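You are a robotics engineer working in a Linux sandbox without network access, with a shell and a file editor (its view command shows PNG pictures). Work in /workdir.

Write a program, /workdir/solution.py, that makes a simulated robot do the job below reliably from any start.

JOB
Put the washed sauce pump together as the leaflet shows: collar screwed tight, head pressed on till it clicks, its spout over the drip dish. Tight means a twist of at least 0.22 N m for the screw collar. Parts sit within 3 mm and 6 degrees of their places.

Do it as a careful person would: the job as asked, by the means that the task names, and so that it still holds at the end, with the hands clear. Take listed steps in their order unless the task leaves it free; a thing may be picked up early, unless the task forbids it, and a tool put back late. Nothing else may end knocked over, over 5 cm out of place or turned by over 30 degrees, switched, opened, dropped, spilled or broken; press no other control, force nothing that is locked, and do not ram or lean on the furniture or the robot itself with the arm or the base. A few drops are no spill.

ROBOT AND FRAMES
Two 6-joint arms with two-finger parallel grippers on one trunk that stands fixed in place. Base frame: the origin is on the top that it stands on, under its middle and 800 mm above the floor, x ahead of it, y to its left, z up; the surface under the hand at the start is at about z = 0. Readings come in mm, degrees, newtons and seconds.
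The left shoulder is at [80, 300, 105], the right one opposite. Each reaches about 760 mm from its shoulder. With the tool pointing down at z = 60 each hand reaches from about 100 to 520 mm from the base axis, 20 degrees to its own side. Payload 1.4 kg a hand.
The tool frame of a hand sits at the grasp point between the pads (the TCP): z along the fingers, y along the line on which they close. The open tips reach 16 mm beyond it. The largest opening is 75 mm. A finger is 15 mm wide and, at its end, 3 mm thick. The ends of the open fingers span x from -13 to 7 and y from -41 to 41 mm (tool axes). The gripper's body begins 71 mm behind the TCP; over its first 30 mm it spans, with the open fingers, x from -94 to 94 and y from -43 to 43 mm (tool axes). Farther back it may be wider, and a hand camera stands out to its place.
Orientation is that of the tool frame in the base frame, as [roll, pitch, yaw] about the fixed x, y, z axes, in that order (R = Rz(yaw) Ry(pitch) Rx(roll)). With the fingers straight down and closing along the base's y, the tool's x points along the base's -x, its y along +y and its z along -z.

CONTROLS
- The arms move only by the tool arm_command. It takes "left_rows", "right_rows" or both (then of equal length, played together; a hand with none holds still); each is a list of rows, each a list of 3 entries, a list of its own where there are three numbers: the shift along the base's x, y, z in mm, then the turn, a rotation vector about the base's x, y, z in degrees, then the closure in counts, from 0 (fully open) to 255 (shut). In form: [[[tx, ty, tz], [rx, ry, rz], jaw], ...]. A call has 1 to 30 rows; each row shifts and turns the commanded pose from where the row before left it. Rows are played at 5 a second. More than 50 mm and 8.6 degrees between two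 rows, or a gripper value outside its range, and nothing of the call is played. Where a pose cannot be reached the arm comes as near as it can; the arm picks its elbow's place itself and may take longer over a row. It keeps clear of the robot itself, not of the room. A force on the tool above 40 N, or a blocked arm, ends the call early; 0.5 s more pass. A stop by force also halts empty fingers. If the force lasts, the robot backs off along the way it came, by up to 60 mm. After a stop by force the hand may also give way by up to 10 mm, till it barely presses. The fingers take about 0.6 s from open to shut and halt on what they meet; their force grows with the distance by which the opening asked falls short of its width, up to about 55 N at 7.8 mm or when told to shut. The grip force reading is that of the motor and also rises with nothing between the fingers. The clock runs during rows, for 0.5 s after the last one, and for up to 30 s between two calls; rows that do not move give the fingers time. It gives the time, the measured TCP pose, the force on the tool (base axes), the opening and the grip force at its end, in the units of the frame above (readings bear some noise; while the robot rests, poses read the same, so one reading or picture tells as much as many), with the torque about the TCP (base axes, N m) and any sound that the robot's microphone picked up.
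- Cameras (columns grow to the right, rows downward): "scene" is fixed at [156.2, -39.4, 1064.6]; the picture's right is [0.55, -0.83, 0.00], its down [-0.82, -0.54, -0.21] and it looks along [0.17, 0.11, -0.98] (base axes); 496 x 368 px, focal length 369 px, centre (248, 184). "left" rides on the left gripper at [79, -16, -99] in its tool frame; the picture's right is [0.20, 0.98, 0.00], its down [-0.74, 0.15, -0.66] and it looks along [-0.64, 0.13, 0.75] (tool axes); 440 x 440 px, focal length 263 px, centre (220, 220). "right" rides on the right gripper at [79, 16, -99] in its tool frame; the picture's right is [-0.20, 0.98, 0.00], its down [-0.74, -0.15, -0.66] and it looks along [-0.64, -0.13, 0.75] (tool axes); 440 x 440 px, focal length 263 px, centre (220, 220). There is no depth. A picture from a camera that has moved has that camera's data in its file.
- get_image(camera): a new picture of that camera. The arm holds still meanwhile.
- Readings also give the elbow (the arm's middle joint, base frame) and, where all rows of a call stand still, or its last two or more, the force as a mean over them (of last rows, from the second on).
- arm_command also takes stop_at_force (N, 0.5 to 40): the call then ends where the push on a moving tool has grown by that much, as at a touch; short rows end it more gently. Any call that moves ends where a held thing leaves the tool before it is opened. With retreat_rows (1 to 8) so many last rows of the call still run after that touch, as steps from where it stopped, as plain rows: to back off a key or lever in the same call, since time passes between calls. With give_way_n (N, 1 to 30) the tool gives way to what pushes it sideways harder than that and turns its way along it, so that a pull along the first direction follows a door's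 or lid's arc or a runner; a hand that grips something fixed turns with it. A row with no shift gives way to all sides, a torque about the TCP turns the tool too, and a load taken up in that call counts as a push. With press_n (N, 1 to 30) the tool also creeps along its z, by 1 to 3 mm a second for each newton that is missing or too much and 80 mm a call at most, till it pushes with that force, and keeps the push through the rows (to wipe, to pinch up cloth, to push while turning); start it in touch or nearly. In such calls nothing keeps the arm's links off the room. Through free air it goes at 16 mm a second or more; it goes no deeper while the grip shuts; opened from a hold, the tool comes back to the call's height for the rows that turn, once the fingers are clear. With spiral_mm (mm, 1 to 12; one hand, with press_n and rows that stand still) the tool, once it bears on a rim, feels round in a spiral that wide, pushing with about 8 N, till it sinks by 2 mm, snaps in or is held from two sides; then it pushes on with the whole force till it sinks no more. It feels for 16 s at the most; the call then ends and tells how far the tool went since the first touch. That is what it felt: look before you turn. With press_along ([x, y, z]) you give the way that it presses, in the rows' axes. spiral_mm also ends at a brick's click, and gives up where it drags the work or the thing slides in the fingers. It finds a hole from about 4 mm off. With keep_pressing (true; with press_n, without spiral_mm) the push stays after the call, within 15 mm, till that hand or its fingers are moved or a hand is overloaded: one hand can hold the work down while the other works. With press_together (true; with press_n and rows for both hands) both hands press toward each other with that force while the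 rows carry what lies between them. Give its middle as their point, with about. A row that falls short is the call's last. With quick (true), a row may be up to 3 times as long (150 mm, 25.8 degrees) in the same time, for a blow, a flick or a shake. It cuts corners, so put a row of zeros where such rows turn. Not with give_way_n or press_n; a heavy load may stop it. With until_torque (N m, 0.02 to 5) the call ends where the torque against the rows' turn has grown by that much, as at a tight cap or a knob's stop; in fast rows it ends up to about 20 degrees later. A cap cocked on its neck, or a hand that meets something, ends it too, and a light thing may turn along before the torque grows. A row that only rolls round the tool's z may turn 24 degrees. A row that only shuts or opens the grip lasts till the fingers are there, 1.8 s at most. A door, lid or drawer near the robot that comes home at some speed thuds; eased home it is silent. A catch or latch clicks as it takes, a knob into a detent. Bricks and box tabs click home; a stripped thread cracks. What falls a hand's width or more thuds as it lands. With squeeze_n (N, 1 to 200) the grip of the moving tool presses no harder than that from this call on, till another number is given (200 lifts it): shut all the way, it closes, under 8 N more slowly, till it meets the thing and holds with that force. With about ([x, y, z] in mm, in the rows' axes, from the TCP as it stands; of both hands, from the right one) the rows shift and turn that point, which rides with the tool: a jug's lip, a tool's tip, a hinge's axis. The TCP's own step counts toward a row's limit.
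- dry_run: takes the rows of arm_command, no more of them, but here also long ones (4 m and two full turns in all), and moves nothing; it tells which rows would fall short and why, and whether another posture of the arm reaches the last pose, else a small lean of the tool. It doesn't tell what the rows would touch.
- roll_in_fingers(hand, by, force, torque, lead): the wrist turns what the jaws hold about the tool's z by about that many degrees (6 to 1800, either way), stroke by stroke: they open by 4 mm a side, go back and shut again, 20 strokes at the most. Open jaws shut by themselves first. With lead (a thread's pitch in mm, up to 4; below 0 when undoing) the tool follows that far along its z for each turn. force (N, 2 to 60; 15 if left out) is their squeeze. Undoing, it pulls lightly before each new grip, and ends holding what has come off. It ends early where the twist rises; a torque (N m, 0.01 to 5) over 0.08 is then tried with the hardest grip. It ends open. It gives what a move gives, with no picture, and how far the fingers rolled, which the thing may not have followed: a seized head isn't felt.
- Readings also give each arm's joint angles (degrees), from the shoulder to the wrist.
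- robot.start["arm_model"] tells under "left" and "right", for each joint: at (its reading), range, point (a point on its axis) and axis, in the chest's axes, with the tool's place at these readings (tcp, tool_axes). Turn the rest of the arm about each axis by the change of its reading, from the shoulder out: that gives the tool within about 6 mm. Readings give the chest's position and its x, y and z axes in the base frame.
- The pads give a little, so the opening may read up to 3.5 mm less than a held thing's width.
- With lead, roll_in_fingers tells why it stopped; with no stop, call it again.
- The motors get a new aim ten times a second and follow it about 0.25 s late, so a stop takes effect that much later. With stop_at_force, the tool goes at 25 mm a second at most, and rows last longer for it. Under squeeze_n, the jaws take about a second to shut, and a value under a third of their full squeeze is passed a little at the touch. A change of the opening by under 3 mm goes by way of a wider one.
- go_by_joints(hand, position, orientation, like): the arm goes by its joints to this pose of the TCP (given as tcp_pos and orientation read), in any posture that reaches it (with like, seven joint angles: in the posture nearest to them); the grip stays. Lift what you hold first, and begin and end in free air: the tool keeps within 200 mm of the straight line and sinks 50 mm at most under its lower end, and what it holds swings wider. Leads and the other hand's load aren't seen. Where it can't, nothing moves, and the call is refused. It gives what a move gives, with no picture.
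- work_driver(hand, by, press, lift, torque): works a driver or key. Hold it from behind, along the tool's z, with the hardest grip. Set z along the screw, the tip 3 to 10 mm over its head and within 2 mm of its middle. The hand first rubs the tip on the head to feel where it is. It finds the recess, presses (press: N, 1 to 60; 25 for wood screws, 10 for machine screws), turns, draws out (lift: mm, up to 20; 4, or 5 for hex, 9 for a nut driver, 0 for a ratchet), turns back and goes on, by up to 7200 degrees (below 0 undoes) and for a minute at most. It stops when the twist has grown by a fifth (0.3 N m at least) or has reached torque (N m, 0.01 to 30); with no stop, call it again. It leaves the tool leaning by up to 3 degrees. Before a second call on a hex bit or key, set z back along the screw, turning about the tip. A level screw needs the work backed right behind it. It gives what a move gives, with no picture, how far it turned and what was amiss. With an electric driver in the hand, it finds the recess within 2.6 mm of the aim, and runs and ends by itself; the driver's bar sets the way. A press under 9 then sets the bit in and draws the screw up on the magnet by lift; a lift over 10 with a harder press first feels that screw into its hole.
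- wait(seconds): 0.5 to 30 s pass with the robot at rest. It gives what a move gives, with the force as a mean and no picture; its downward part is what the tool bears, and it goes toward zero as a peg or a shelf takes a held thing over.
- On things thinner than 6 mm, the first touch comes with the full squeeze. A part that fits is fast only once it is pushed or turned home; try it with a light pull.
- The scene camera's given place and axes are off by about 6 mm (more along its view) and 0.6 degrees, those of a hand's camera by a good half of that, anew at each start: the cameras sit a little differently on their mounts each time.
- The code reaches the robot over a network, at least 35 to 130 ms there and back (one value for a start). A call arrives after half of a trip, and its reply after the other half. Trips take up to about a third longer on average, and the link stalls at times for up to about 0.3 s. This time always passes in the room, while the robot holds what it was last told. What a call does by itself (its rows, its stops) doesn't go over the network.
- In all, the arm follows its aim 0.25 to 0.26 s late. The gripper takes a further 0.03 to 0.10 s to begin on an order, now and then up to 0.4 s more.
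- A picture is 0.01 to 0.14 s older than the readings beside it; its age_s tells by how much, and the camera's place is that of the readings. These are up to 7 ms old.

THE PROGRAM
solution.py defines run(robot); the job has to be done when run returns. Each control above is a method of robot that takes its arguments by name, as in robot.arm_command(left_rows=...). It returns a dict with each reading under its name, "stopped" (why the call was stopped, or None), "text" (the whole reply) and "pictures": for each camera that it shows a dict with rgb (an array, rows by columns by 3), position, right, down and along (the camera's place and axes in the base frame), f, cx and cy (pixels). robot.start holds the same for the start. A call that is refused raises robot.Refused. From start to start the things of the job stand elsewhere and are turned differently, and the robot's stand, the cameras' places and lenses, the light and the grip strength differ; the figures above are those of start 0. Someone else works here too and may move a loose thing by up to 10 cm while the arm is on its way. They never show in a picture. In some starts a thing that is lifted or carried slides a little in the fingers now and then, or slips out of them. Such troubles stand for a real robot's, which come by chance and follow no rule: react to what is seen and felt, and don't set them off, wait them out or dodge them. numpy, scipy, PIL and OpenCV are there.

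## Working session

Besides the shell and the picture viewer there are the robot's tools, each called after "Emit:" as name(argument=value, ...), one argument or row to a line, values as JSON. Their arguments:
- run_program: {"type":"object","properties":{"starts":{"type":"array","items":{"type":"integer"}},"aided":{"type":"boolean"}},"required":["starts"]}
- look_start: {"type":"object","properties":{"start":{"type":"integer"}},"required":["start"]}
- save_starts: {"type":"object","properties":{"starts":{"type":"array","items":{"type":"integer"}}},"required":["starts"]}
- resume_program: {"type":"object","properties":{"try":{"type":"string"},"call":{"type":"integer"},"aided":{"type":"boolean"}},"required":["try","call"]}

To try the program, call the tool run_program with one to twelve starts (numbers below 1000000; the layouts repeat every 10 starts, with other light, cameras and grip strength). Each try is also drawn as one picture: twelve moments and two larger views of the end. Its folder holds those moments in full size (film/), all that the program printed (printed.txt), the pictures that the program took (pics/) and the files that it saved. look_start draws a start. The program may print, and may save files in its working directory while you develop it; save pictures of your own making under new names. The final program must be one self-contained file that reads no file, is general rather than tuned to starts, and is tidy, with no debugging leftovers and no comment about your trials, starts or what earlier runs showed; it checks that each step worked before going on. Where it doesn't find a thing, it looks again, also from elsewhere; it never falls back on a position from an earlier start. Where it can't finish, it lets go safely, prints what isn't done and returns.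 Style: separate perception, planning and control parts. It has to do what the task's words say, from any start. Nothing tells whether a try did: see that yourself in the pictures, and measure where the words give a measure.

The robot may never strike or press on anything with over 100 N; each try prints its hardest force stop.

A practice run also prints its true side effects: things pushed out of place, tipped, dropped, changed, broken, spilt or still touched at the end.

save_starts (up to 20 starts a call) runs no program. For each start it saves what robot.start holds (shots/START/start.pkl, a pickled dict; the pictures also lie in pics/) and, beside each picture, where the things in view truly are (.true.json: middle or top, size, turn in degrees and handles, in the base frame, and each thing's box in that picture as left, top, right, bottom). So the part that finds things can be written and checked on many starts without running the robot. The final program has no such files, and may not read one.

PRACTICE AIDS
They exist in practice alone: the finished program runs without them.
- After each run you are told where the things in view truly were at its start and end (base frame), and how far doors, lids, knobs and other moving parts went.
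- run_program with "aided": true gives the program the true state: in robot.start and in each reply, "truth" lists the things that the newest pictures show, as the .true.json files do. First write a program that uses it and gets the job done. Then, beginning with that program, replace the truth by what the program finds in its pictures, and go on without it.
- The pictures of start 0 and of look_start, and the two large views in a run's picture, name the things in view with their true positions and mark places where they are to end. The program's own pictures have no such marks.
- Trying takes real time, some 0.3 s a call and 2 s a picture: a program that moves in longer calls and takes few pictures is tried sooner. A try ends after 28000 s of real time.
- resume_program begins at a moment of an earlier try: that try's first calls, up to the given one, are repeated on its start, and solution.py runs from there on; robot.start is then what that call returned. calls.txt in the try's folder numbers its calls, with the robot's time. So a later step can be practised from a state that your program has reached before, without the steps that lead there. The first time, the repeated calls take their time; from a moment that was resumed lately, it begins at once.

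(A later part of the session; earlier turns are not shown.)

```bash
cd /workdir/dev; cat src/60_plan.py src/70_control.py
```

```text
# =====================================================================================
# Planning: room to move, grasps, views and routes
# =====================================================================================

@lru_cache(maxsize=None)
def hand_balls(gap):
    """Balls (x, y, z, radius) around the gripper and its camera; all but the fingertips have some slack."""
    finger = [(x, 1.5, 14.5, 1.8) for x in (-10, -2.5, 5)] + [(x, 2.5, 4, 2.5) for x in (-15, -5, 5)] + \
        [(x, 4, -10, 5) for x in (-23, -10, 3)] + [(x, 7, -25, 9) for x in (-33, -16, 0)] + \
        [(x, 11, -45, 14) for x in (-46, -24, -2)]
    balls = [(x, side * (gap / 2 + y), z, r) for x, y, z, r in finger for side in (1, -1)]
    balls += [(x, y, -84, 27) for x in (-72, -40, -6) for y in (-40, 0, 40)]
    balls += [(-44, 0, z, 44) for z in (-125, -166, -200)]
    return np.array(balls + [(82, 14, -104, 24), (82, -14, -104, 24), (45, 0, -112, 24)])


def arm_balls(hand, q, gap):
    """Centres and radii of balls around an arm, for any number of postures."""
    points, _, tool = chain(hand, q)
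    links = [points[..., a, :] * (1 - t) + points[..., a + 1, :] * t
             for a, t in ((1, 0.6), (2, 0), (2, 0.25), (2, 0.5), (2, 0.75), (3, 0), (3, 0.6))]
    balls = hand_balls(round(gap))
    return np.concatenate([tool(balls[:, :3]), np.stack(links, -2)], -2), np.r_[balls[:, 3], [50] * len(links)]


MAST = Shape().drum(45, 0, 1100, (30, 0))
LEAFLET = Shape().box(400, 620, -100, 330, (200, 0))


class Room:
    """All that one arm has to keep clear of, as things stand now."""

    def __init__(self, belief, hand, without=(), other_arm=True):
        self.hand, self.belief = hand, belief
        board = belief.pose("board").p
        self.obstacles = [(MAST, Pose()), (LEAFLET, Pose((board[0] + 215, board[1] - 50, CLOTH_Z), spin(1, rad(15))))]
        self.obstacles += [(SHAPES[name], belief.pose(name)) for name in belief.things()
                           if name not in without and belief.root(name) != hand]
        self.load = [belief.value[name](SHAPES[name].cloud) for name in belief.things()
                     if name not in without and belief.parent[name] == hand]
        other = other_hand(hand)
        self.other = arm_balls(other, belief.joints[other], belief.gaps[other]) if other_arm else None

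    def distance(self, points, radii, floor=CLOTH_Z):
        """For each ball, its least distance to anything."""
        least = points[..., 2] - floor
        for shape, pose in self.obstacles:
            local = pose.local(points)
            near = norm(local - shape.middle, axis=-1) - shape.extent - radii < 40
            if near.any():
                least[near] = np.minimum(least[near], shape.distance(local[near]))
        if self.other is not None:
            centres, sizes = (a[self.other[1] > 12] for a in self.other)
            apart = cdist(points.reshape(-1, 3), centres) - sizes - 15
            least = np.minimum(least, apart.min(1).reshape(least.shape))
        return least - radii

    def distances(self, q, gap, floor=CLOTH_Z):
        """How far the balls of the arm and its load stay from everything in these true postures."""
        points, radii = arm_balls(self.hand, q, gap)
        for cloud in self.load:
            points = np.concatenate([points, forward(self.hand, q)(cloud)], -2)
            radii = np.r_[radii, np.zeros(len(cloud))]
        return self.distance(points, radii, floor)

    def clearance(self, q, gap, floor=CLOTH_Z):
        return self.distances(q, gap, floor).min(-1)

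    def merit(self, stages):
        """Rates candidates that each pass through some stages of (tool poses, gap). Unfit ones get -inf."""
        postures, margins = zip(*(inverse(self.hand, tool) for tool, _ in stages))
        margin = np.degrees(np.min(margins, 0))
        fit = (margin > 1) & (np.abs(np.array(postures) - postures[0]).max((0, -1)) < rad(50))
        fit &= np.abs(stages[0][0].R[..., 2, 1]) < 0.3
        tips, body = np.full(margin.shape, 3.0), np.full(margin.shape, 12.0)
        for q, (_, gap) in zip(postures, stages):
            if fit.any():
                distances = self.distances(q[fit], gap)
                tips[fit] = np.minimum(tips[fit], distances[:, :FINGERTIP_BALLS].min(1))
                body[fit] = np.minimum(body[fit], distances[:, FINGERTIP_BALLS:].min(1))
                fit &= np.minimum(tips, body) > -3
        merit = np.interp(margin, (1, 4, 14), (-3, 1, 3.5)) + np.interp(tips, (-3, 0.5, 3), (-7, 0, 1)) + \
            np.interp(body, (-3, 0.5, 12), (-7, 0, 3))
        return np.where(fit, merit, -np.inf)

    def route(self, goal, gap, floor):
        """Postures (as read) by which the arm gets to `goal` well above the loose things."""
        start, random = self.belief.joints[self.hand], np.random.default_rng(1)
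        error = self.belief.value[self.hand][OFFSET]
        ends = np.array([start, goal])
        at_ends, tips = self.clearance(ends + error, gap, floor), forward(self.hand, ends).p

        def free(q):
            away = cdist(forward(self.hand, q).p, tips) + 100 * cdist(q, ends)
            return self.clearance(q + error, gap, floor) >= np.minimum(20, (at_ends - 2 + 0.2 * away).min(1))

        def passable(a, b):
            return free(np.linspace(a, b, 3 + int(np.abs(a - b).max() / rad(1.5)))).all()

        if passable(start, goal):
            return [goal]
        between = start + np.outer(random.uniform(-0.2, 1.2, 600).clip(0, 1), goal - start)
        nodes = between + random.standard_normal((600, 6)) * random.uniform(0.05, 0.5, (600, 1))
        raised = [inverse(self.hand, forward(self.hand, q).moved(h * UP))[0] for q in ends for h in (30, 60, 100)]
        nodes = np.vstack([raised, PARKED[self.hand], nodes])
        nodes = nodes[(np.minimum(nodes - JOINT_LOW, JOINT_HIGH - nodes) > rad(3)).all(1)]
        nodes = np.vstack([ends, nodes[free(nodes)][:90]])
        cost, checked = cdist(nodes * JOINT_EFFORT, nodes * JOINT_EFFORT) ** 1.2 + 0.15, set()
        for _ in range(600):
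            before = dijkstra(cost, indices=1, return_predecessors=True)[1]
            if before[0] < 0:
                break
            path = [0]
            while path[-1] != 1:
                path.append(before[path[-1]])
            for a, b in zip(path, path[1:]):
                if (a, b) not in checked and not passable(nodes[a], nodes[b]):
                    cost[a, b] = cost[b, a] = 0
                    break
                checked.add((a, b))
            else:
                return list(nodes[path[1:]])
        raise Trouble(f"the {self.hand} arm finds no free way")


FINGERTIP_BALLS = 18
TRAVEL_Z, SURVEY_Z = 85.0, 150.0
JOINT_EFFORT = np.array([1, 1, 1, 0.6, 0.6, 0.3])
PARKED = {hand: inverse(hand, Pose((270, 400 * side, 260), tool_axes(rad(15 * side), rad(-35))))[0]
          for hand, side in zip(HANDS, (1, -1))}


def other_hand(hand):
    return HANDS[hand == "left"]


@dataclass(frozen=True)
class Grip:
    """A way to hold a part: across `width` at `height` on its axis, `bite` beyond the TCP.

    `flat` tells that the pads square the part up; `across` limits the headings by their cosine.
    """
    width: float
    height: float
    bite: float
    bonus: float = 0.0
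    flat: bool = True
    across: tuple = (0.0, 1.0)
    pad_x: float = -3.0

    @property
    def opening(self):
        return min(self.width + 22, FULL_OPENING)


@dataclass(frozen=True)
class Part:
    """Where a part belongs on its base. It first meets the base `entry` above that seat and is let go `drop` above."""
    base: str
    seat: tuple
    entry: float
    drop: float
    symmetry: int
    grips: tuple


ROUND = 36
PARTS = {
    "dish": Part("stand", (*POCKET_AT, 8), 6.5, 0, 2,
                 (Grip(68.7, 19, 7, 1, across=(0, 0.01)), Grip(68.7, 19, 10, across=(0, 0.01)),
                  Grip(48.5, 19, 7, 1, across=(0.999, 1)))),
    "lid": Part("stand", (*PAN_AT, PAN_TOP - 10), 10, 0, 2, (Grip(38.8, 23, 8, 1), Grip(38.8, 24, 10))),
    "barrel": Part("lid", (0, 0, NECK_TOP + FLANGE - BARREL_LENGTH), BARREL_LENGTH - FLANGE, 14, ROUND,
                   (Grip(37.3, 86.5, 6, 1, False), Grip(27.3, 68, 6))),
    "ball": Part("barrel", (0, 0, 6), 82, 83, ROUND,
                 (Grip(14, 7, 11, 1, False, pad_x=-1), Grip(14, 7, 12, 0, False, pad_x=1))),
    "spring": Part("barrel", (0, 0, 18), 70, 55, ROUND, (Grip(18.4, 31, 6, 1), Grip(18.4, 32, 10))),
    "piston": Part("barrel", (0, 0, 50), 38, 4, ROUND, (Grip(10, 62, 4, 1), Grip(10, 62, 11))),
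    "collar": Part("lid", (0, 0, 25), 40, 0, ROUND, (Grip(52.3, 12, 6, 1), Grip(52.3, 12, 9))),
    "head": Part("piston", (0, 0, 62), 13, 0, 1, (Grip(39.2, 27, 4, 1, False, (0, 0.7)),
                                                  Grip(39.2, 27, 4, 0, False, (0.7, 1)))),
}
HEADINGS = rad(np.arange(ROUND) * 360 / ROUND)
LEANS = rad([-130, -115, -100, -90, -80, -70, -60, -50, -43, -36, -30, -24, -17, -10, 0, 10, 20, 35, 45, 55, 65, 80, 95,
             110, 120, 130])
HOVER, STAND_OFF, LIFT = 7.0, 55.0, 45.0


@dataclass
class Grasp:
    merit: float = -np.inf
    hand: str = None
    grip: Grip = None
    tool: Pose = None


def grasp_poses(grip):
    """Tool poses in the part's frame, by lean and heading."""
    R = tool_axes(HEADINGS[None], LEANS[:, None])
    return Pose(grip.height * UP - R @ (grip.pad_x, 0, grip.bite), R)


@lru_cache(maxsize=None)
def grasp_merits(name, grip):
    """Rates the grasps on the part alone: the hand must not touch it but with the pads."""
    balls = hand_balls(round(grip.width + 3))
    fit = (SHAPES[name].distance(grasp_poses(grip)(balls[:, :3])) - balls[:, 3]).min(-1) > -0.5
    fit &= (grip.across[0] <= np.abs(np.cos(HEADINGS))) & (np.abs(np.cos(HEADINGS)) <= grip.across[1])
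    return np.where(fit, grip.bonus - np.minimum(4 * (LEANS[:, None] - rad(-10)) ** 2, 3), -np.inf)


def backed(tool, distance):
    return tool.moved(-distance * tool.axis)


def pick_merits(room, name, pose, grip):
    """Rates the grasps on a part that lies at `pose`, by lean and heading."""
    tools = pose @ grasp_poses(grip)
    stages = [(backed(tools, d), grip.opening) for d in (0, 15, 35, STAND_OFF)]
    stages += [(tools.moved(h * UP), grip.width) for h in (LIFT / 2, LIFT)]
    return room.merit(stages) + grasp_merits(name, grip) - 30 * tools.R[..., 2, 1] ** 2


def place_merits(room, grip, tools, axis, entry, drop):
    """Rates tool poses that have the part on its seat."""
    last = tools.moved(drop * axis)
    stages = [(tools.moved(h * axis), grip.width) for h in (drop, (drop + entry) / 2, entry + HOVER + 12)]
    return room.merit(stages + [(backed(last, d), grip.opening) for d in (0, 15, 35)])


def seat_merits(room, name, grip):
    """Rates the grasps by how well they let the part be put on its seat."""
    part = PARTS[name]
    seat = room.belief.pose(part.base) @ Pose(part.seat)
    merits = place_merits(room, grip, seat @ grasp_poses(grip), seat.axis, part.entry, part.drop)
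    return np.max([np.roll(merits, shift, 1) for shift in range(0, ROUND, ROUND // part.symmetry)], 0)


def best_grasp(merits):
    """The best of the ratings, which are given by (hand, grip)."""
    hand, grip = max(merits, key=lambda key: merits[key].max())
    choice = np.unravel_index(merits[hand, grip].argmax(), merits[hand, grip].shape)
    return Grasp(merits[hand, grip][choice], hand, grip, grasp_poses(grip)[choice])


def surface_under(belief, points):
    """The height of the board or the cloth under each set of points; NaN across an edge."""
    board = belief.pose("board")
    beyond = np.abs(board.local(points)[..., :2]).max(-1) - BOARD_SIZE / 2
    on_cloth = (beyond > 2) & (points[..., 0] > board.p[0] - 125) & (np.abs(points[..., 1] - board.p[1]) < 300)
    return np.select([(beyond < -2).all(-1), on_cloth.all(-1)], [BOARD_Z, CLOTH_Z], np.nan)


def free_spots(belief, name, attitude, count):
    """Some well-spread places between the arms to set the part down, each with the turns that fit there."""
    room, board, spots = Room(belief, "left", [name], other_arm=False), belief.pose("board").p, []
    cloud = Pose(np.zeros((ROUND, 3)), spin(2, HEADINGS))(np.unique(attitude(SHAPES[name].cloud) * (1, 1, 0), axis=0))
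    sizes = np.zeros(cloud.shape[1])
    for x in np.arange(-110, 170, 15):
        for y in np.arange(-250, 130, 15):
            points = cloud + (board[0] + x, board[1] + y, 0)
            heights = surface_under(belief, points)
            if np.isfinite(heights).any():
                z = np.nanmax(heights)
                low, middle, high = (room.distance(points + (BOARD_Z + h) * UP, sizes, 0).min(1) for h in (6, 18, 40))
                clear = (heights == z) & (low > 5.5) & (middle > 12) & (high > 15)
                if clear.any():
                    spot = standing(board[0] + x, board[1] + y, z)
                    spots.append((norm(spot.p[:2] - (330, 20)) - 2 * clear.sum() - 3 * high[clear].mean(), spot, clear))
    chosen = []
    for _, spot, clear in sorted(spots, key=lambda entry: entry[0]):
        if all(norm(spot.p - other.p) > 35 for other, _ in chosen):
            chosen.append((spot, clear))
    return chosen[:count]


def stopovers(belief, name):
    """Poses in which the part may be set down, each with the turns about its own axis that fit."""
    found = free_spots(belief, name, Pose(), 14)
    if belief.pose(name).axis[2] < 0.7 and name in LYING:
        for spot, clear in free_spots(belief, name, LYING[name], 4):
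            found += [(spot @ Pose(R=spin(2, heading)) @ LYING[name], np.ones(ROUND, bool))
                      for heading in HEADINGS[::3][clear[::3]]]
    return found


def plan_transfer(belief, name, handicap):
    """A grasp that takes the part to its seat or, failing that, to a spot (also returned) from where one does."""
    rooms = {hand: Room(belief, hand, [name], other_arm=False) for hand in HANDS}
    ways = [(hand, grip) for hand in HANDS for grip in PARTS[name].grips]
    picking = {way: pick_merits(rooms[way[0]], name, belief.pose(name), way[1]) - handicap for way in ways}
    seating = {way: seat_merits(rooms[way[0]], name, way[1]) for way in ways}
    best = best_grasp({way: picking[way] + seating[way] for way in ways})
    if best.merit > 8:
        return best, None
    merit, goal = best.merit + 3, None
    for spot, clear in stopovers(belief, name):
        there = {way: pick_merits(rooms[way[0]], name, spot, way[1]) for way in ways}
        for turn in np.flatnonzero(clear):
            first, second = (best_grasp({way: other[way] + np.roll(there[way], -turn, 1) for way in ways})
                             for other in (picking, seating))
            both = min(first.merit + 3, second.merit) + 0.1 * (first.merit + second.merit - 26)
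            if both > merit:
                merit, best, goal = both, first, spot @ Pose(R=spin(2, HEADINGS[turn]))
    if not np.isfinite(best.merit):
        raise Trouble(f"neither hand can take the {name} to its place")
    return best, goal


def plan_strokes(belief, grip):
    """Hand, lean and the first and last heading (in the lid's frame) of the longest stroke round the collar."""
    tools = belief.pose("lid") @ Pose(belief.value["collar"].p) @ grasp_poses(grip)
    best = (0,)
    for hand in HANDS:
        merits = Room(belief, hand, ["collar"], other_arm=False).merit(
            [(tools, FULL_OPENING), (tools.moved(-4 * UP), FULL_OPENING), (backed(tools, 35), FULL_OPENING)])
        q = inverse(hand, tools)[0]
        fit = (merits > 3) & (np.abs(q - np.roll(q, 1, 1)).max(-1) < rad(25))
        for i, j in np.argwhere(fit):
            steps = np.roll(fit[i], -j)[:15].cumprod().sum() - 1
            best = max(best, (steps - 6 * abs(LEANS[i]), hand, LEANS[i], HEADINGS[j] + HEADINGS[steps], HEADINGS[j]))
    if len(best) == 1:
        raise Trouble("neither hand can turn the collar")
    return best[1:]


def view_poses(hand, targets, distances, random):
    """Random tool poses whose camera has the targets in the free part of its picture."""
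    count = len(targets)
    R = tool_axes(random.uniform(-np.pi, np.pi, count), random.uniform(rad(-60), rad(50), count)) @ \
        spin(0, random.normal(0, 0.2, count))
    sight = unit(np.c_[random.uniform(-0.3, 0.3, count), random.uniform(-0.5, -0.25, count), np.ones(count)])
    away = -(R @ MOUNT[hand].R @ sight[..., None])[..., 0]
    tools = Pose(targets + distances[:, None] * away - R @ MOUNT[hand].p, R)
    q, margin = inverse(hand, tools)
    fit = margin > rad(7)
    return tools[fit], q[fit], away[fit], distances[fit]


def plan_view(belief, hand, target, prefer, keep_off=(), sees_past=()):
    """Readings at which the hand's camera sees `target`. `prefer` rates the directions to look from."""
    random, count = np.random.default_rng(2), 20000
    tools, q, away, distance = view_poses(hand, np.tile(target, (count, 1)), random.uniform(130, 330, count), random)
    merit = prefer(away) - distance / 100 - 0.3 * norm((q - belief.joints[hand]) * JOINT_EFFORT, axis=1)
    order = np.argsort(-merit)[:700]
    for i in order[Room(belief, hand).clearance(q[order], FULL_OPENING, TRAVEL_Z) > 22]:
        points, radii = arm_balls(hand, q[i], FULL_OPENING)
        eye = target + distance[i] * away[i]
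        if all((cdist(points, centres) - radii[:, None] - sizes).min() > 40 for centres, sizes in keep_off) and \
                not any(shape.hides(at.local(target[None]), at.local(eye), 1.0)[0] for shape, at in sees_past):
            return belief.readings_for(hand, tools[i])
    return None


def plan_survey(belief, cells, count, floor, seed):
    """Postures, by hand, from which the cameras together see the cells best."""
    random, views = np.random.default_rng(seed), []
    for hand in HANDS:
        tools, q, _, _ = view_poses(hand, random.choice(cells, 9000), random.uniform(170, 320, 9000), random)
        for i in np.flatnonzero(Room(belief, hand, other_arm=False).clearance(q[:900], FULL_OPENING, floor) > 22):
            camera = tools[i] @ MOUNT[hand]
            local, rays = camera.local(cells), camera.p - cells
            x, y = local[:, :2].T / np.maximum(local[:, 2], 1)
            free = (np.abs(x) < 0.78) & (y > -0.78) & ((y < -0.2) | ((np.abs(x) < 0.2) & (y < 0.35)))
            free &= ~SHAPES["stand"].hides(belief.pose("stand").local(cells), belief.pose("stand").local(camera.p), 0)
            views.append((hand, q[i], free * unit(rays)[:, 2] ** 1.5 * np.exp(-(norm(rays, axis=1) / 400) ** 2)))
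    need, chosen = np.ones(len(cells)), {hand: [] for hand in HANDS}
    for _ in range(count if views else 0):
        hand, q, quality = max(views, key=lambda view: view[2] @ need)
        need = need * (1 - quality) ** 2.5
        chosen[hand].append(q)
    return chosen


# =====================================================================================
# Control: rows for the arms
# =====================================================================================

STICTION = rad([0.33, 0.5, -0.55, 0.5, 0.35, 0.33])
SETTLING = np.outer([0.8, -0.65, 0.5, -0.4, 0.3, -0.2, 0.1, 0], rad([0.7, 1, -1, 1, 1, 1]))


class Stopped(Trouble):
    """The robot ended a move early."""


def eased(count):
    """Shares of the way for about `count` rows that start and end gently."""
    steps = np.r_[0.5, np.ones(max(int(np.ceil(count - 1.2)), 0)), 0.5, 0.2]
    return np.cumsum(steps) / steps.sum()


def trembling(postures):
    """The postures with a small tremor, which keeps the joints from sticking."""
    postures = np.vstack([postures, postures[-1], postures[-1], postures[-1]])
    sizes = 0.7 * (-1.0) ** np.arange(len(postures))
    sizes[-2:] *= (0.8, 0)
    return postures + np.outer(sizes, STICTION)


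class Arms:
    """Moves the arms and keeps the belief's readings up to date."""

    def __init__(self, robot, belief):
        self.robot, self.belief, self.reply = robot, belief, robot.start
        self.aim, self.opening = dict(belief.joints), dict.fromkeys(HANDS, FULL_OPENING)

    def take(self, reply):
        self.reply = reply
        self.belief.read({hand: read_joints(reply, hand) for hand in HANDS},
                         {hand: reply[hand + "_finger_gap"] for hand in HANDS})

    def shoot(self, camera):
        data = self.robot.get_image(camera=camera)["pictures"][camera]
        return Shot(camera, data, dict(self.belief.joints), dict(self.belief.gaps))

    def play(self, hand, postures, openings=None, **options):
        """Sends the postures as rows. Raises Stopped if the robot ends them early."""
        poses = forward(hand, np.vstack([self.aim[hand], postures]))
        openings = np.broadcast_to(self.opening[hand] if openings is None else openings, len(postures))
        steps = [poses[i + 1].twist_from(poses[i]) for i in range(len(postures))]
        rows = [[step[:3].tolist(), np.degrees(step[3:]).tolist(), round(255 * (1 - opening / FULL_OPENING))]
                for step, opening in zip(steps, openings)]
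        self.opening[hand] = float(openings[-1])
        for first in range(0, len(rows), 30):
            self.take(self.robot.arm_command(**{hand + "_rows": rows[first:first + 30]}, **options))
            if self.reply["stopped"]:
                self.rest(hand)
                raise Stopped(self.reply["stopped"])
        self.aim[hand] = np.array(postures[-1])

    def rest(self, hand):
        """Takes the posture that the arm has come to as the one that it was told."""
        self.aim[hand] = self.belief.joints[hand]

    def settle(self, hand, postures, openings=None):
        """Plays the postures and ends with a fading shake, which brings the joints to where they are told."""
        self.play(hand, np.vstack([postures, postures[-1] + SETTLING]), openings)
        self.rest(hand)

    def travel(self, hand, goal, opening=None, floor=TRAVEL_Z, precise=False):
        """Goes to the readings `goal` by a free way."""
        postures = [self.aim[hand]]
        for q in Room(self.belief, hand).route(goal, max(self.belief.gaps[hand], opening or 0), floor):
            poses = forward(hand, np.linspace(postures[-1], q, 11))
            steps = np.array([poses[i + 1].twist_from(poses[i]) for i in range(10)])
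            count = 10 * max(norm(steps[:, :3], axis=1).max() / 36, norm(steps[:, 3:], axis=1).max() / rad(8),
                             np.abs(q - postures[-1]).max() / rad(80))
            postures += list(postures[-1] + np.outer(eased(count), q - postures[-1]))
        if precise:
            self.settle(hand, np.array(postures[1:]), opening)
        else:
            self.play(hand, np.array(postures[1:] + [goal]), opening)

    def line(self, hand, tool, step):
        """Postures along the straight way to a true tool pose."""
        start = forward(hand, self.aim[hand])
        twist = forward(hand, self.belief.readings_for(hand, tool)).twist_from(start)
        shares = eased(max(norm(twist[:3]) / step, norm(twist[3:]) / rad(min(step, 6))))
        postures, margins = inverse(hand, Pose(start.p + np.outer(shares, twist[:3]),
                                               exp(np.outer(shares, twist[3:])) @ start.R))
        if margins.min() < rad(-2):
            raise Trouble(f"the {hand} hand cannot reach there")
        return postures

    def glide(self, hand, tool, step=10.0):
        self.play(hand, self.line(hand, tool, step))

    def steer(self, hand, tool):
        """Goes straight to a pose in free air, as exactly as may be."""
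        self.settle(hand, self.line(hand, tool, 10.0))

    def creep(self, hand, tool, step=2.5):
        """Goes slowly and straight, near things or in touch with them."""
        self.play(hand, trembling(self.line(hand, tool, step)))

    def correct(self, hand, tool, axes=np.eye(3)):
        """Creeps on by what the tool is still off a pose, along the given axes only."""
        error = tool.p - self.belief.pose(hand).p
        self.creep(hand, self.told(hand).moved(axes @ error))

    def told(self, hand):
        """The true tool pose that the arm is aiming at."""
        return self.belief.tool(hand, self.aim[hand])[0]

    def jaws(self, hand, *openings, **options):
        self.play(hand, np.tile(self.aim[hand], (len(openings), 1)), np.clip(openings, 0, FULL_OPENING), **options)

    def park(self, hand, floor=TRAVEL_Z):
        if np.abs(self.aim[hand] - PARKED[hand]).max() > rad(3):
            self.travel(hand, PARKED[hand], floor=floor)

    def rise(self, hand):
        """Leaves the start pose upward, before anything is known of what lies around."""
        tool = forward(hand, self.aim[hand])
        high = inverse(hand, Pose(tool.p + 90 * UP, tool.R @ spin(1, rad(-20))))[0]
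        self.play(hand, np.vstack([a + np.outer(eased(6), b - a)
                                   for a, b in ((self.aim[hand], high), (high, PARKED[hand]))]))
```

```bash
cd /workdir/dev; cat src/80_job.py wrap.py fake.py build.sh lib.py util.py t_plan.py
```

```text
# =====================================================================================
# The job
# =====================================================================================

class Lost(Trouble):
    """A thing is not where it was thought to be."""

    def __init__(self, name):
        super().__init__(f"the {name} is not where it was")
        self.name = name


@dataclass
class Hold:
    """A part in a hand, on its way to a seat in the frame of `base` (None: the table)."""
    belief: Belief
    name: str
    hand: str
    grip: Grip
    base: str = None
    seat: Pose = None

    def seat_pose(self):
        """The seat's place, with the axes of the base."""
        return self.belief.pose(self.base) @ Pose(self.seat.p)

    def tool_at(self, height):
        """The tool pose that has the part so far above its seat."""
        return self.seat_pose() @ Pose(height * UP, self.seat.R) @ self.belief.value[self.name].inv()

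    def offset(self):
        return self.seat_pose().inv() @ self.belief.pose(self.name) @ Pose(R=self.seat.R.T)

    def upsets(self):
        """How the part may have slid between the pads, and how the stand may have been pushed."""
        return {self.name: (spread((3, 0.3, 3), (1, 6, 1)), self.grip.height * UP), **STAND_UPSET}


STAND_UPSET = {"stand": (spread((4, 4, 0.7), (0.7, 0.7, 3)), (0, 0, 0))}


class Job:
    def __init__(self, robot):
        self.robot = robot
        scene = robot.start["pictures"]["scene"]
        axes = Rotation.from_matrix(np.c_[scene["right"], scene["down"], scene["along"]]).as_matrix()
        self.belief = Belief({hand: read_joints(robot.start, hand) for hand in HANDS}, Pose(scene["position"], axes))
        self.arms = Arms(robot, self.belief)

    def look(self, camera, upsets=None):
        return self.belief.look(Picture(camera, self.arms.shoot(camera).data), upsets)

    def sweep(self, cells, count, floor, seed=0):
        """Takes pictures of the cells from above."""
        shots = []
        for hand, postures in plan_survey(self.belief, cells, count, floor, seed).items():
            if postures:
                self.arms.park(other_hand(hand), floor)
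            while postures:
                postures.sort(key=lambda q: -norm((q - self.belief.joints[hand]) * JOINT_EFFORT))
                self.arms.travel(hand, postures.pop(), FULL_OPENING, floor)
                shots.append(self.arms.shoot(hand))
                self.belief.look(Picture(hand, shots[-1].data))
        return shots

    def survey(self):
        belief, start = self.belief, self.robot.start["pictures"]
        for hand in HANDS:
            belief.see_fingers(Picture(hand, start[hand]))
        for hand in HANDS:
            self.arms.rise(hand)
        shots = [self.arms.shoot("scene")]
        self.find_stand_and_board(shots[0])
        board = belief.pose("board").p
        cells = np.array([(board[0] + x, board[1] + y, 60) for x in range(-130, 211, 20) for y in range(-300, 261, 20)])
        shots += self.sweep(cells, 12, SURVEY_Z)
        self.find_parts(shots)

    # ---------------------------------------------------------------------- picking

    def pick(self, name, grasp):
        belief, arms, hand, grip = self.belief, self.arms, grasp.hand, grasp.grip
        upsets = {name: (spread((4, 4, 0.5), (0.5, 0.5, 4)), SHAPES[name].middle)}
        arms.park(other_hand(hand))
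        arms.travel(hand, belief.readings_for(hand, backed(belief.pose(name) @ grasp.tool, STAND_OFF)), grip.opening)
        belief.loosen(name, spread((0.7, 0.7, 0.3), 0.3), SHAPES[name].middle)
        seen = self.look(hand, upsets)[name]
        arms.steer(hand, backed(belief.pose(name) @ grasp.tool, 22))
        if not self.look(hand, upsets)[name] and not seen:
            raise Lost(name)
        tool = belief.pose(name) @ grasp.tool
        arms.creep(hand, tool, 5)
        for _ in range(2):
            if norm(tool.p - belief.pose(hand).p) > 1.3:
                arms.correct(hand, tool)
        arms.jaws(hand, grip.width + 6, grip.width, grip.width - 6, 0, 0)
        if not grip.width - 5 < belief.gaps[hand] < grip.width + 2.5:
            arms.jaws(hand, grip.opening)
            arms.glide(hand, backed(arms.told(hand), STAND_OFF))
            raise Lost(name)
        self.clasp(name, hand, grip)
        hold = Hold(belief, name, hand, grip)
        arms.play(hand, np.vstack([trembling(arms.line(hand, arms.told(hand).moved(LIFT * UP), 8))]))
        self.watch(hold, hand)
        return hold

    def clasp(self, name, hand, grip):
        """The pads have centred the part between them and, if its sides are flat, squared it up."""
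        belief, point = self.belief, grip.height * UP
        belief.attach(name, hand)
        belief.loosen(name, spread((0.6, 3, 0.4), (3, 1, 3) if grip.flat else 1), point)
        held, J = belief.value[name], np.zeros((6, len(belief.P)))
        J[:, belief.slot[name]] = carry_twist(held.R @ point)
        belief.measure(J[1], -held(point)[1], [0.35])
        squared = [2] * grip.flat + [int(grip.across[1] < 0.1)] * (name == "dish")
        for axis in squared:
            direction = belief.value[name].R[:, axis]
            belief.measure(np.cross(direction, (0, 1, 0)) @ J[3:], -direction[1], [rad(0.7)])

    def watch(self, hold, *cameras):
        """Looks at the held part anew."""
        self.belief.loosen(hold.name, spread((0.3, 0.1, 0.3), (0.2, 0.5, 0.2)), hold.grip.height * UP)
        return [self.look(camera, hold.upsets()) for camera in cameras]

    # ---------------------------------------------------------------------- placing

    def bring(self, hold, base, seat, entry, drop, symmetry):
        """Carries the part to above its seat, turned the way that suits the arm best."""
        belief, hand = self.belief, hold.hand
        seats = seat @ Pose(np.zeros((symmetry, 3)), spin(2, HEADINGS[::ROUND // symmetry]))
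        tools = belief.pose(base) @ seats @ belief.value[hold.name].inv()
        merits = place_merits(Room(belief, hand, [hold.name], other_arm=False), hold.grip, tools,
                              belief.pose(base).axis, entry, drop) - 30 * tools.R[:, 2, 1] ** 2
        hold.base, hold.seat = base, seats[merits.argmax()]
        if not np.isfinite(merits.max()):
            raise Trouble(f"the {hold.name} cannot be put in place as it is held")
        self.arms.travel(hand, belief.readings_for(hand, hold.tool_at(entry + HOVER + 12)))

    def post_observer(self, hold, entry, drop):
        """Sets the other hand's camera to look at the seat from the side. Gives the cameras that can see it."""
        belief, hand, other = self.belief, hold.hand, other_hand(hold.hand)
        target = hold.seat_pose()(max(entry, drop) * UP + (0, 0, 5))
        own = unit((belief.pose(hand + " camera").p - target)[:2])
        tools = [hold.tool_at(entry + HOVER + 12), hold.tool_at(drop), backed(hold.tool_at(drop), 35)]
        def prefer(away):
            return -2.5 * np.abs(unit(away[:, :2]) @ own) - 3 * np.abs(away[:, 2] - 0.45)
        view = plan_view(belief, other, target, prefer,
                         [arm_balls(hand, inverse(hand, tool)[0], FULL_OPENING) for tool in tools],
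                         [(shape, at) for shape, at, _ in belief.blockers(other, hold.name)
                          if shape.distance(at.local(target)) > 3 and shape is not gripper_shape(75)])
        if view is None:
            return hand, "scene"
        self.arms.travel(other, view)
        return hand, other

    def align(self, hold, height, cameras):
        """Holds the part right above its seat."""
        for turn in range(5):
            self.arms.steer(hold.hand, hold.tool_at(height))
            if turn == 0:
                self.watch(hold, *cameras)
            offset = hold.offset()
            if norm(offset.p[:2]) < 0.7 and norm(log(offset.R)) < rad(1.2):
                return

    def sink(self, hold, height, enough, step=2.5):
        """Lowers the part toward `height`; tells whether it got down to `enough`."""
        axis = hold.seat_pose().axis
        self.arms.creep(hold.hand, hold.tool_at(height), step)
        for _ in range(2):
            if hold.offset().p[2] > enough:
                self.arms.correct(hold.hand, hold.tool_at(height).moved(-axis), np.eye(3) - 0.7 * np.outer(axis, axis))
        return hold.offset().p[2] <= enough

    def circle(self, hold, height, enough):
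        """Feels for the opening in widening circles, bearing lightly on its rim."""
        arms, seat = self.arms, hold.seat_pose()
        for radius in (2.5, 4, 5.5):
            q = inverse(hold.hand, forward(hold.hand, self.belief.readings_for(hold.hand, hold.tool_at(height))).moved(
                radius * spin(2, np.linspace(0, 2 * np.pi, 11))[:, :, 0] @ seat.R.T))[0]
            arms.play(hold.hand, np.vstack([q, q[:-1].mean(0)]))
            if hold.offset().p[2] <= enough:
                return True
        return False

    def enter(self, hold, entry, drop, cameras):
        """Gets the part past the rim that it meets at `entry`."""
        for attempt in range(4):
            self.align(hold, entry + HOVER, cameras)
            depth = max(entry - 8, drop - 2)
            if self.sink(hold, depth, entry - 4) or (attempt and self.circle(hold, depth - 2, entry - 4)):
                return
            self.watch(hold, *cameras)
            self.belief.loosen(hold.base, spread(0.4, 0.2))
            self.arms.creep(hold.hand, hold.tool_at(entry + HOVER), 5)
        raise Trouble(f"the {hold.name} does not go in")

    def release(self, hold, parent):
        belief, arms, hand = self.belief, self.arms, hold.hand
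        belief.attach(hold.name, parent)
        arms.jaws(hand, *np.minimum(hold.grip.width + np.array([-3, 1, 5, 10, 22, 22]), FULL_OPENING))
        arms.creep(hand, backed(belief.pose(hand), 35), 8)

    def insert(self, hold):
        belief, arms, name, part = self.belief, self.arms, hold.name, PARTS[hold.name]
        self.bring(hold, part.base, Pose(part.seat), part.entry, part.drop, part.symmetry)
        belief.loosen("stand", spread(0.3, 0.15))
        cameras = self.post_observer(hold, part.entry, part.drop)
        self.watch(hold, *cameras)
        if part.drop > part.entry:
            self.align(hold, part.drop + HOVER, cameras)
            self.sink(hold, part.drop, part.drop + 2)
        else:
            self.enter(hold, part.entry, part.drop, cameras)
            if part.drop:
                self.sink(hold, part.drop, part.drop + 3, 4)
            else:
                self.sink(hold, -7, 2, 3)
        self.watch(hold, *cameras)
        if name == "head":
            self.press_head(hold, cameras)
        self.release(hold, part.base)
        if name in ("ball", "spring"):
            belief.drop(name)
        else:
            if part.drop:
                belief.put(name, hold.seat, spread((0.5, 0.5, 4), (1, 1, 0)), part.base)
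            belief.loosen(name, spread((0.7, 0.7, 1.5), (1, 1, 1)), SHAPES[name].middle)
        belief.loosen("stand", spread(0.5, 0.3))
        for camera in cameras:
            self.look(camera, {name: (spread((1, 1, 8), 2), SHAPES[name].middle), **STAND_UPSET})

    def set_down(self, hold, spot):
        self.bring(hold, None, spot, 6, 0, ROUND if PARTS[hold.name].symmetry == ROUND else 1)
        self.align(hold, HOVER + 3, [hold.hand])
        self.sink(hold, -2, 1)
        self.release(hold, None)
        self.belief.loosen(hold.name, spread((1.5, 1.5, 1), (2, 2, 3)), SHAPES[hold.name].middle)
        self.look(hold.hand)

    def fit(self, name):
        for _ in range(4):
            grasp, spot = plan_transfer(self.belief, name, 0)
            hold = self.pick(name, grasp)
            if spot is None:
                return self.insert(hold)
            self.set_down(hold, spot)

    # ---------------------------------------------------------------------- collar and head

    def screw_collar(self):
        belief, arms, grip = self.belief, self.arms, PARTS["collar"].grips[0]
        hand, lean, first, last = plan_strokes(belief, grip)
        def tool(heading, sunk=0.0):
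            axis = belief.pose("lid") @ Pose((0, 0, belief.value["collar"].p[2] - sunk))
            R = tool_axes(heading, lean)
            return axis @ Pose(grip.height * UP - R @ (grip.pad_x, 0, grip.bite), R)
        def arc(a, b, sunk=0.0):
            return np.array([belief.readings_for(hand, tool(a + t * (b - a), sunk))
                             for t in eased(abs(b - a) / rad(7.5))])
        arms.park(other_hand(hand))
        arms.travel(hand, belief.readings_for(hand, backed(tool(first), 35)), FULL_OPENING)
        arms.steer(hand, tool(first))
        for stroke in range(int(rad(1500) / (first - last))):
            arms.jaws(hand, grip.width + 6, 0, 0)
            arms.play(hand, belief.readings_for(hand, tool(first, 6))[None])
            try:
                arms.play(hand, arc(first, last, 6), until_torque=self.torque)
                tight = False
            except Stopped:
                tight = True
            belief.loosen("stand", spread(0.5, (0.2, 0.2, 1)))
            belief.loosen("collar", spread((0.3, 0.3, 1), (0.5, 0.5, 0)))
            self.look(hand, {"stand": (spread((6, 6, 0.5), (0.5, 0.5, 15)), (*PAN_AT, 0))})
            arms.jaws(hand, grip.width, FULL_OPENING, FULL_OPENING)
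            if tight:
                self.torque += 0.15
                if self.torque > 0.7:
                    break
            local = belief.pose("lid").R.T @ belief.pose(hand).R[:, 1]
            now = last + wrap(np.arctan2(-local[0], local[1]) - last)
            arms.settle(hand, arc(now, first))
        arms.creep(hand, backed(belief.pose(hand), 35), 8)

    torque = 0.3

    def press_head(self, hold, cameras):
        for force in (8, 16, 25):
            try:
                self.arms.play(hold.hand, np.tile(self.arms.aim[hold.hand], (15, 1)), press_n=force,
                               press_along=(-hold.seat_pose().axis).tolist())
            except Stopped:
                pass
            self.arms.rest(hold.hand)
            self.watch(hold, *cameras)
            if "click" in self.arms.reply["text"]:
                break
        self.arms.creep(hold.hand, hold.tool_at(0), 3)

    def run(self):
        self.survey()
        for name in PARTS:
            self.fit(name)
            if name == "collar":
                self.screw_collar()
        for hand in HANDS:
            self.arms.park(hand)


def run(robot):
    try:
        Job(robot).run()
    except Trouble as trouble:
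        print("Not done:", trouble)


# ---- development wrapper ----
import os, pickle, time, traceback
class Tape:
    def __init__(s, robot):
        s.r, s.start, s.Refused, s.n, s.truth = robot, robot.start, robot.Refused, 0, {}
        s.f = open('tape.pkl', 'wb'); os.makedirs('raw', exist_ok=True); s.t = 0; s.keep('start', {}, robot.start)
    def keep(s, name, k, o):
        for x in o.get('truth', []): s.truth[x['name']] = x
        s.t = o.get('t', s.t); lean = dict(o, pictures={})
        for c, p in o['pictures'].items():
            cv2.imwrite('raw/%03d_%s.png' % (s.n, c), p['rgb'][..., ::-1]); lean['pictures'][c] = {a: b for a, b in p.items() if a != 'rgb'}
        pickle.dump((name, k, lean), s.f); s.f.flush()
    def __getattr__(s, name):
        def call(**k):
            s.n += 1; o = getattr(s.r, name)(**k); s.keep(name, k, o); return o
        return call
class Dev:
    depth = 0; out = None; job = None
def say(*a):
    print('%3d %4.0f ' % (Dev.job.robot.n, Dev.job.robot.t) + ' ' * Dev.depth + ' '.join(str(x) for x in a), file=Dev.out, flush=True)
def fmt(v, d=1): return '(' + ' '.join('%.*f' % (d, x) for x in np.ravel(v)) + ')'
def pfmt(p): return fmt(p.p) + fmt(np.degrees(log(swing(UP, p.axis)))[:2]) + '%.0f' % np.degrees(p.yaw)
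def brief(x):
    if isinstance(x, Hold): return x.name + ('' if x.seat is None or Dev.job.belief.parent[x.name] not in HANDS else '@' + pfmt(x.offset()))
    if isinstance(x, Grasp): return '%s m%.1f w%.0f b%.0f lean%.0f' % (x.hand, x.merit, x.grip.width, x.grip.bite, np.degrees(np.arctan2(x.tool.R[2, 0], -x.tool.R[2, 2])))
    if isinstance(x, Pose): return pfmt(x)
    if isinstance(x, (float, np.floating)): return '%.2f' % x
    if isinstance(x, (str, int, bool, np.bool_, type(None))): return str(x)
    if isinstance(x, tuple): return '[' + ','.join(brief(y) for y in x) + ']'
    return '.'
def trace(owner, name):
    f = getattr(owner, name) if owner else globals()[name]
    def g(*a, **k):
        say(name, *[brief(x) for x in a[1:]]); Dev.depth += 1; t = time.process_time()
        try: r = f(*a, **k)
        except Exception as e: say('!!', type(e).__name__, e); raise
        finally: Dev.depth -= 1
        if r is not None and brief(r) != '.' or any(isinstance(x, Hold) for x in a): say('->', name, brief(r), *[brief(x) for x in a if isinstance(x, Hold)], '' if owner else '%.1fs' % (time.process_time() - t))
        return r
    setattr(owner, name, g) if owner else globals().__setitem__(name, g)
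def instrument():
    for n, f in list(vars(Job).items()):
        if callable(f) and n not in ('__init__', 'look', 'watch', 'run', 'clasp'): trace(Job, n)
    for n in ('plan_transfer', 'plan_strokes'): trace(None, n)
    look0, play0 = Belief.look, Arms.play
    def look(B, pic, upsets=None):
        if B is not Dev.job.belief: return look0(B, pic, upsets)
        before = {n: B.value[n] for n in B.things()}; seen = look0(B, pic, upsets); n = Dev.job.robot.n
        mv = {k: B.value[k].twist_from(v) for k, v in before.items()}
        say('look', pic.camera[0], ' '.join(k[:4] + (':%.2f/%d' % (m.support, m.count) if m else ':NO') + ('~' + fmt(np.r_[mv[k][:3], np.degrees(norm(mv[k][3:]))]) if m and (norm(mv[k][:3]) > 1 or norm(mv[k][3:]) > .02) else '') for k, m in seen.items() if m is not None))
        if hasattr(pic, 'rgb'):
            cv2.imwrite('ov/%03d_%s.jpg' % (n, pic.camera), overlay(pic, B, seen), [1, 82])
            pickle.dump({k: v for k, v in vars(B).items() if k != 'P'} | {'value': {k: (v.p, v.R) if isinstance(v, Pose) else v for k, v in B.value.items()}, 'seen': {k: m and (m.support, m.count) for k, m in seen.items()}}, open('ov/%03d_%s.pkl' % (n, pic.camera), 'wb'))
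        return seen
    def play(A, hand, postures, openings=None, **k):
        try: play0(A, hand, postures, openings, **k)
        finally:
            r = A.reply; e = forward(hand, A.belief.joints[hand]).twist_from(forward(hand, postures[-1])); snd = r.get('sound') or r.get('sounds') or r.get('heard') or ''
            say('.', hand[0], len(postures), 'at', fmt(A.belief.pose(hand).p), 'lag', fmt(e[:3]), fmt(np.degrees(e[3:])), 'F', fmt(r[hand + '_wrist_force']), 'T', fmt(r[hand + '_wrist_torque'], 2), 'gap', r[hand + '_finger_gap'], r[hand + '_finger_force'], k or '', r['stopped'] or '', snd, *[w for w in ('click', 'thud', 'crack') if w in r['text']])
    Belief.look, Arms.play = look, play
def truth_state():
    B = Dev.job.belief
    for x in Dev.job.robot.truth.values():
        n = TN.get(x['name'])
        if n and n in B.value and 'size' in x:
            c = B.pose(n)((0, -33.5 if n == 'head' else 0, x['size'][2] / 2))
            say('  truth', n, x['centre'], x['yaw'], x['tilt'], 'belief off', fmt(c - x['centre']), 'rel', pfmt(B.value[n]))
        elif n: say('  truth', n, x['centre'], x.get('yaw'), x.get('tilt'))
def aided_init():
    def prior(x):
        n = TN[x['name']]; t = x['tilt']
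        return spread((1, 1, .1), (.02, .02, 1)) if n == 'board' else spread((1.5, 1.5, .4 + min(t, 2)), (.2 + min(t, 8), .2 + min(t, 8), 2 * (PARTS[n].symmetry < 9 if n in PARTS else 1)))
    def big(job, shot):
        for x in job.robot.truth.values():
            if TN.get(x['name']) in ('board', 'stand'): job.belief.put(TN[x['name']], truth_pose(x), prior(x))
        job.belief.look(Picture('scene', shot.data))
    def parts(job, shots):
        B = job.belief; now = dict(B.joints), dict(B.gaps)
        for x in job.robot.truth.values():
            n = TN.get(x['name'])
            if n in PARTS:
                p = truth_pose(x); c = p(SHAPES[n].middle); C = prior(x)
                if x['tilt'] > 45:
                    best = []
                    for a in HEADINGS:
                        R = spin(2, a) @ spin(1, rad(x['tilt'])); q = Pose(c - R @ SHAPES[n].middle, R); sc = 0
                        for s in shots[1:]:
                            cam = B.tool(s.camera, s.joints[s.camera])[0] @ B.value[s.camera + ' camera']
                            if norm(cam.p - c) < 330:
                                o = Outline(Picture(s.camera, s.data), cam, SHAPES[n], q, [])
                                if len(o) > 30: sc += max(o.fit(spread(3, 4)).support - .5, 0)
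                        best.append((sc, a, q))
                    p = max(best, key=lambda b: b[0])[2]; C = spread(2, 5)
                B.put(n, p, C * 0); B.loosen(n, C, SHAPES[n].middle * (x['tilt'] > 0))
        for s in shots[1:]: B.read(s.joints, s.gaps); B.look(Picture(s.camera, s.data))
        B.read(*now); truth_state()
    Job.find_stand_and_board, Job.find_parts = big, parts
def dev_run(robot):
    os.makedirs('ov', exist_ok=True); Dev.out = open('trace.txt', 'w'); tape = Tape(robot)
    if AIDED_INIT: aided_init()
    instrument(); init0, fit0 = Job.__init__, Job.fit
    def init(job, r): Dev.job = job; init0(job, r)
    def fit(job, name):
        fit0(job, name); truth_state()
    Job.__init__, Job.fit = init, fit
    try: real_run(tape)
    except Exception: say(traceback.format_exc()); print(traceback.format_exc()[-300:])
    truth_state(); say('END cpu', time.process_time())
real_run, run = run, dev_run
"""Kinematic stand-in: perfect arms, every look succeeds. Catches crashes and planning dead ends."""
import sys,os
os.environ['OPENBLAS_NUM_THREADS']='1'
s=int(sys.argv[1]);os.makedirs(f'/tmp/fake{s}',exist_ok=True);os.chdir(f'/tmp/fake{s}')
exec(compile(open('/workdir/solution.py').read(),'/workdir/solution.py','exec'))
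import glob,json
d=pickle.load(open(f'/workdir/shots/{s}/start.pkl','rb'));T={}
for f in glob.glob(f'/workdir/shots/{s}/pics/*.true.json')+glob.glob(f'/workdir/shots/{(s+10)%20}/pics/*.true.json'):
    for x in json.load(open(f))['things']:T.setdefault(x['name'],x)
T.setdefault('valve ball',dict(name='valve ball',centre=[317,-47,55],size=[14,14,14],yaw=0,tilt=0))
d['truth']=list(T.values())
class Fake:
    Refused=RuntimeError;start=d
    def __init__(s): s.r=dict(d,pictures={},truth=[]);s.c={h:forward(h,read_joints(d,h)) for h in HANDS};s.pics=0
    def get_image(s,camera): s.pics+=1;return dict(pictures={camera:d['pictures'][camera]})
    def arm_command(s,**k):
        s.r=dict(s.r)
        for h in HANDS:
            rows=k.get(h+'_rows',[]);assert len(rows)<=30
            for t,w,j in rows:
                assert norm(t)<=50 and norm(w)<=8.6 and 0<=j<=255 and isinstance(j,int),(t,w,j)
                s.c[h]=s.c[h].nudged(np.r_[t,rad(w)]);assert inverse(h,s.c[h])[1]>-.06,('limit',np.degrees(inverse(h,s.c[h])[0]));s.r['t']+=.2
                g=75*(1-j/255);B=Dev.job.belief
                for n in PARTS:
                    for gr in PARTS[n].grips:
                        if n in B.value and norm(B.pose(n)(gr.height*UP)-B.pose(h)((gr.pad_x,0,gr.bite)))<5 and (n!='dish' or abs(B.pose(n).R[:,int(gr.width<60)]@B.pose(h).R[:,1])>.8): g=max(g,gr.width-1)
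                s.r[h+'_finger_gap']=round(g,1)
            s.r[h+'_tcp_pos']=s.c[h].p.tolist();s.r[h+'_orientation']=Rotation.from_matrix(s.c[h].R).as_euler('xyz',degrees=True).tolist()
        s.r['t']+=.6;return s.r
Outline.fit=lambda o,C:Match(np.zeros(6),np.eye(6)*1e-3,np.zeros(6),.9,10,len(o))
overlay=lambda *a:np.zeros((4,4,3),np.uint8);cv2.imwrite=lambda *a:0
r=Fake();run(r);print(s,'t',round(r.r['t']),'pics',r.pics,'calls',Dev.job.robot.n,'cpu',round(time.process_time()))
cd /workdir/dev
if [ "$1" = final ]; then cat src/[0-9]*.py > ../solution.py
else (cat src/[0-9]*.py util.py; echo "AIDED_INIT=${1:-0}"; cat wrap.py $2) > ../solution.py; fi
import glob,sys,pickle,time,os
os.environ.setdefault('OMP_NUM_THREADS','1');os.environ.setdefault('OPENBLAS_NUM_THREADS','1')
sys.path.insert(0,'/workdir/dev')
for _f in sorted(glob.glob('/workdir/dev/src/[0-9]*.py')): exec(compile(open(_f).read(),_f,'exec'))
exec(compile(open('/workdir/dev/util.py').read(),'/workdir/dev/util.py','exec'))
from mont import mont
np.set_printoptions(precision=2,suppress=True,linewidth=170)
TN={'pump drying board':'board','sauce pump stand':'stand','drip dish':'dish','pump lid':'lid','pump barrel':'barrel','valve ball':'ball','return spring':'spring','piston':'piston','screw collar':'collar','pump head':'head'}
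def truth_pose(x):
    n=TN[x['name']];R=spin(2,rad(x['yaw']));c=np.array(x['centre'],float)
    off=np.array([0,33.5 if n=='head' else 0,-x['size'][2]/2])
    if n=='ball':R=np.eye(3)
    return Pose(c+R@off,R)
def given_camera(p):
    u,_,w=np.linalg.svd(np.c_[p['right'],p['down'],p['along']]);return Pose(p['position'],u@w)
def overlay(pic,B,seen=None,k=2,gamma=.7):
    im=cv2.resize((255*(pic.rgb[...,::-1]/255)**gamma).astype(np.uint8),None,fx=k,fy=k,interpolation=cv2.INTER_CUBIC)
    cam=B.pose(pic.camera+' camera')
    def dots(o,col):
        if len(o):
            for p in o.place(np.zeros(6))[0]: cv2.circle(im,tuple(int(v) for v in((p+.5)*k-.5)*16),13,col,-1,cv2.LINE_AA,4)
    for n in B.things():
        s=(seen or {}).get(n)
        dots(Outline(pic,cam,SHAPES[n],B.pose(n),B.blockers(pic.camera,n)),(0,255,0) if s else (0,0,255) if s is False else (0,200,255))
    if pic.camera in HANDS: dots(Outline(pic,cam,finger_outline(B.gaps[pic.camera]),B.pose(pic.camera),[]),(255,255,0))
    return im
from lib import *
import json
def truth_belief(s):
    d=pickle.load(open(f'/workdir/shots/{s}/start.pkl','rb'));T={}
    for f in glob.glob(f'/workdir/shots/{s}/pics/*.true.json')+glob.glob(f'/workdir/shots/{(s+10)%20}/pics/*.true.json'):
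        for x in json.load(open(f))['things']:T.setdefault(x['name'],x)
    B=Belief({h:PARKED[h] for h in HANDS},given_camera(d['pictures']['scene']))
    for x in T.values():
        if x['name'] in TN:
            n=TN[x['name']];p=truth_pose(x)
            if x['tilt']>45: R=spin(2,rad(-100))@spin(1,rad(87));p=Pose(np.array(x['centre'])-R@[0,0,44],R)
            B.put(n,p,spread(1,1))
    return B,T
if __name__=='__main__':
  for s in range(10):
    B,T=truth_belief(s);print('start',s,'stand',B.pose('stand').p,np.degrees(B.pose('stand').yaw).round())
    for n,part in PARTS.items():
        goal=B.pose(part.base)@Pose(part.seat)
        if n in B.value:
            t=time.time();o=[]
            for h in HANDS:
                m,g,G=plan_grasp(B,h,n,B.pose(n),goal,part.entry,part.drop,part.symmetry)
                o.append('%s %5.1f '%(h[0],m)+('' if g is None else 'lean %3.0f bite %d w%d'%(np.degrees(np.arctan2(-G.R[2,0],-G.R[2,2]))*-1,g.bite,g.width)))
            print('   %-7s'%n,B.pose(n).p.round(),' | '.join('%-32s'%x for x in o),'%.1fs'%(time.time()-t))
        B.put(n,Pose(part.seat),spread(1,1),part.base)
```

View /workdir/start0/pics/000_scene.png

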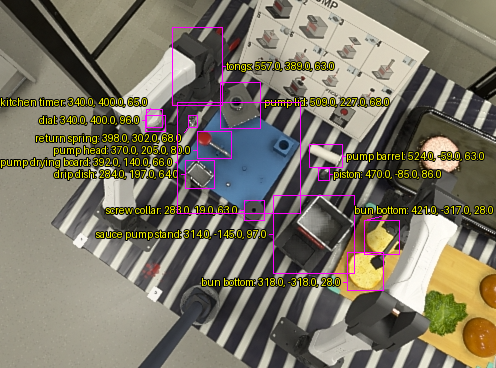

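```bash
cd /workdir/dev; sh build.sh 1; time (for s in 0 1 2 3 4 5 6 7 8 9; do echo $s; done | xargs -P2 -I{} sh -c 'python3 fake.py {} 2>&1 | tail -3')
```

```text
Not done: neither hand can turn the collar
1 t 336 pics 95 calls 206 cpu 16
Not done: neither hand can turn the collar
0 t 361 pics 95 calls 212 cpu 22
Not done: neither hand can turn the collar
2 t 317 pics 90 calls 196 cpu 12
Not done: neither hand can turn the collar
3 t 352 pics 95 calls 212 cpu 16
Not done: neither hand can turn the collar
4 t 318 pics 90 calls 194 cpu 12
Not done: neither hand can take the ball to its place
6 t 169 pics 46 calls 99 cpu 12
Not done: neither hand can turn the collar
5 t 371 pics 95 calls 213 cpu 17
Not done: neither hand can turn the collar
7 t 336 pics 90 calls 197 cpu 12
Not done: neither hand can turn the collar
8 t 323 pics 90 calls 193 cpu 13
Not done: neither hand can turn the collar
9 t 357 pics 95 calls 211 cpu 16
real	1m21.845s
user	2m25.693s
sys	0m2.823s
```

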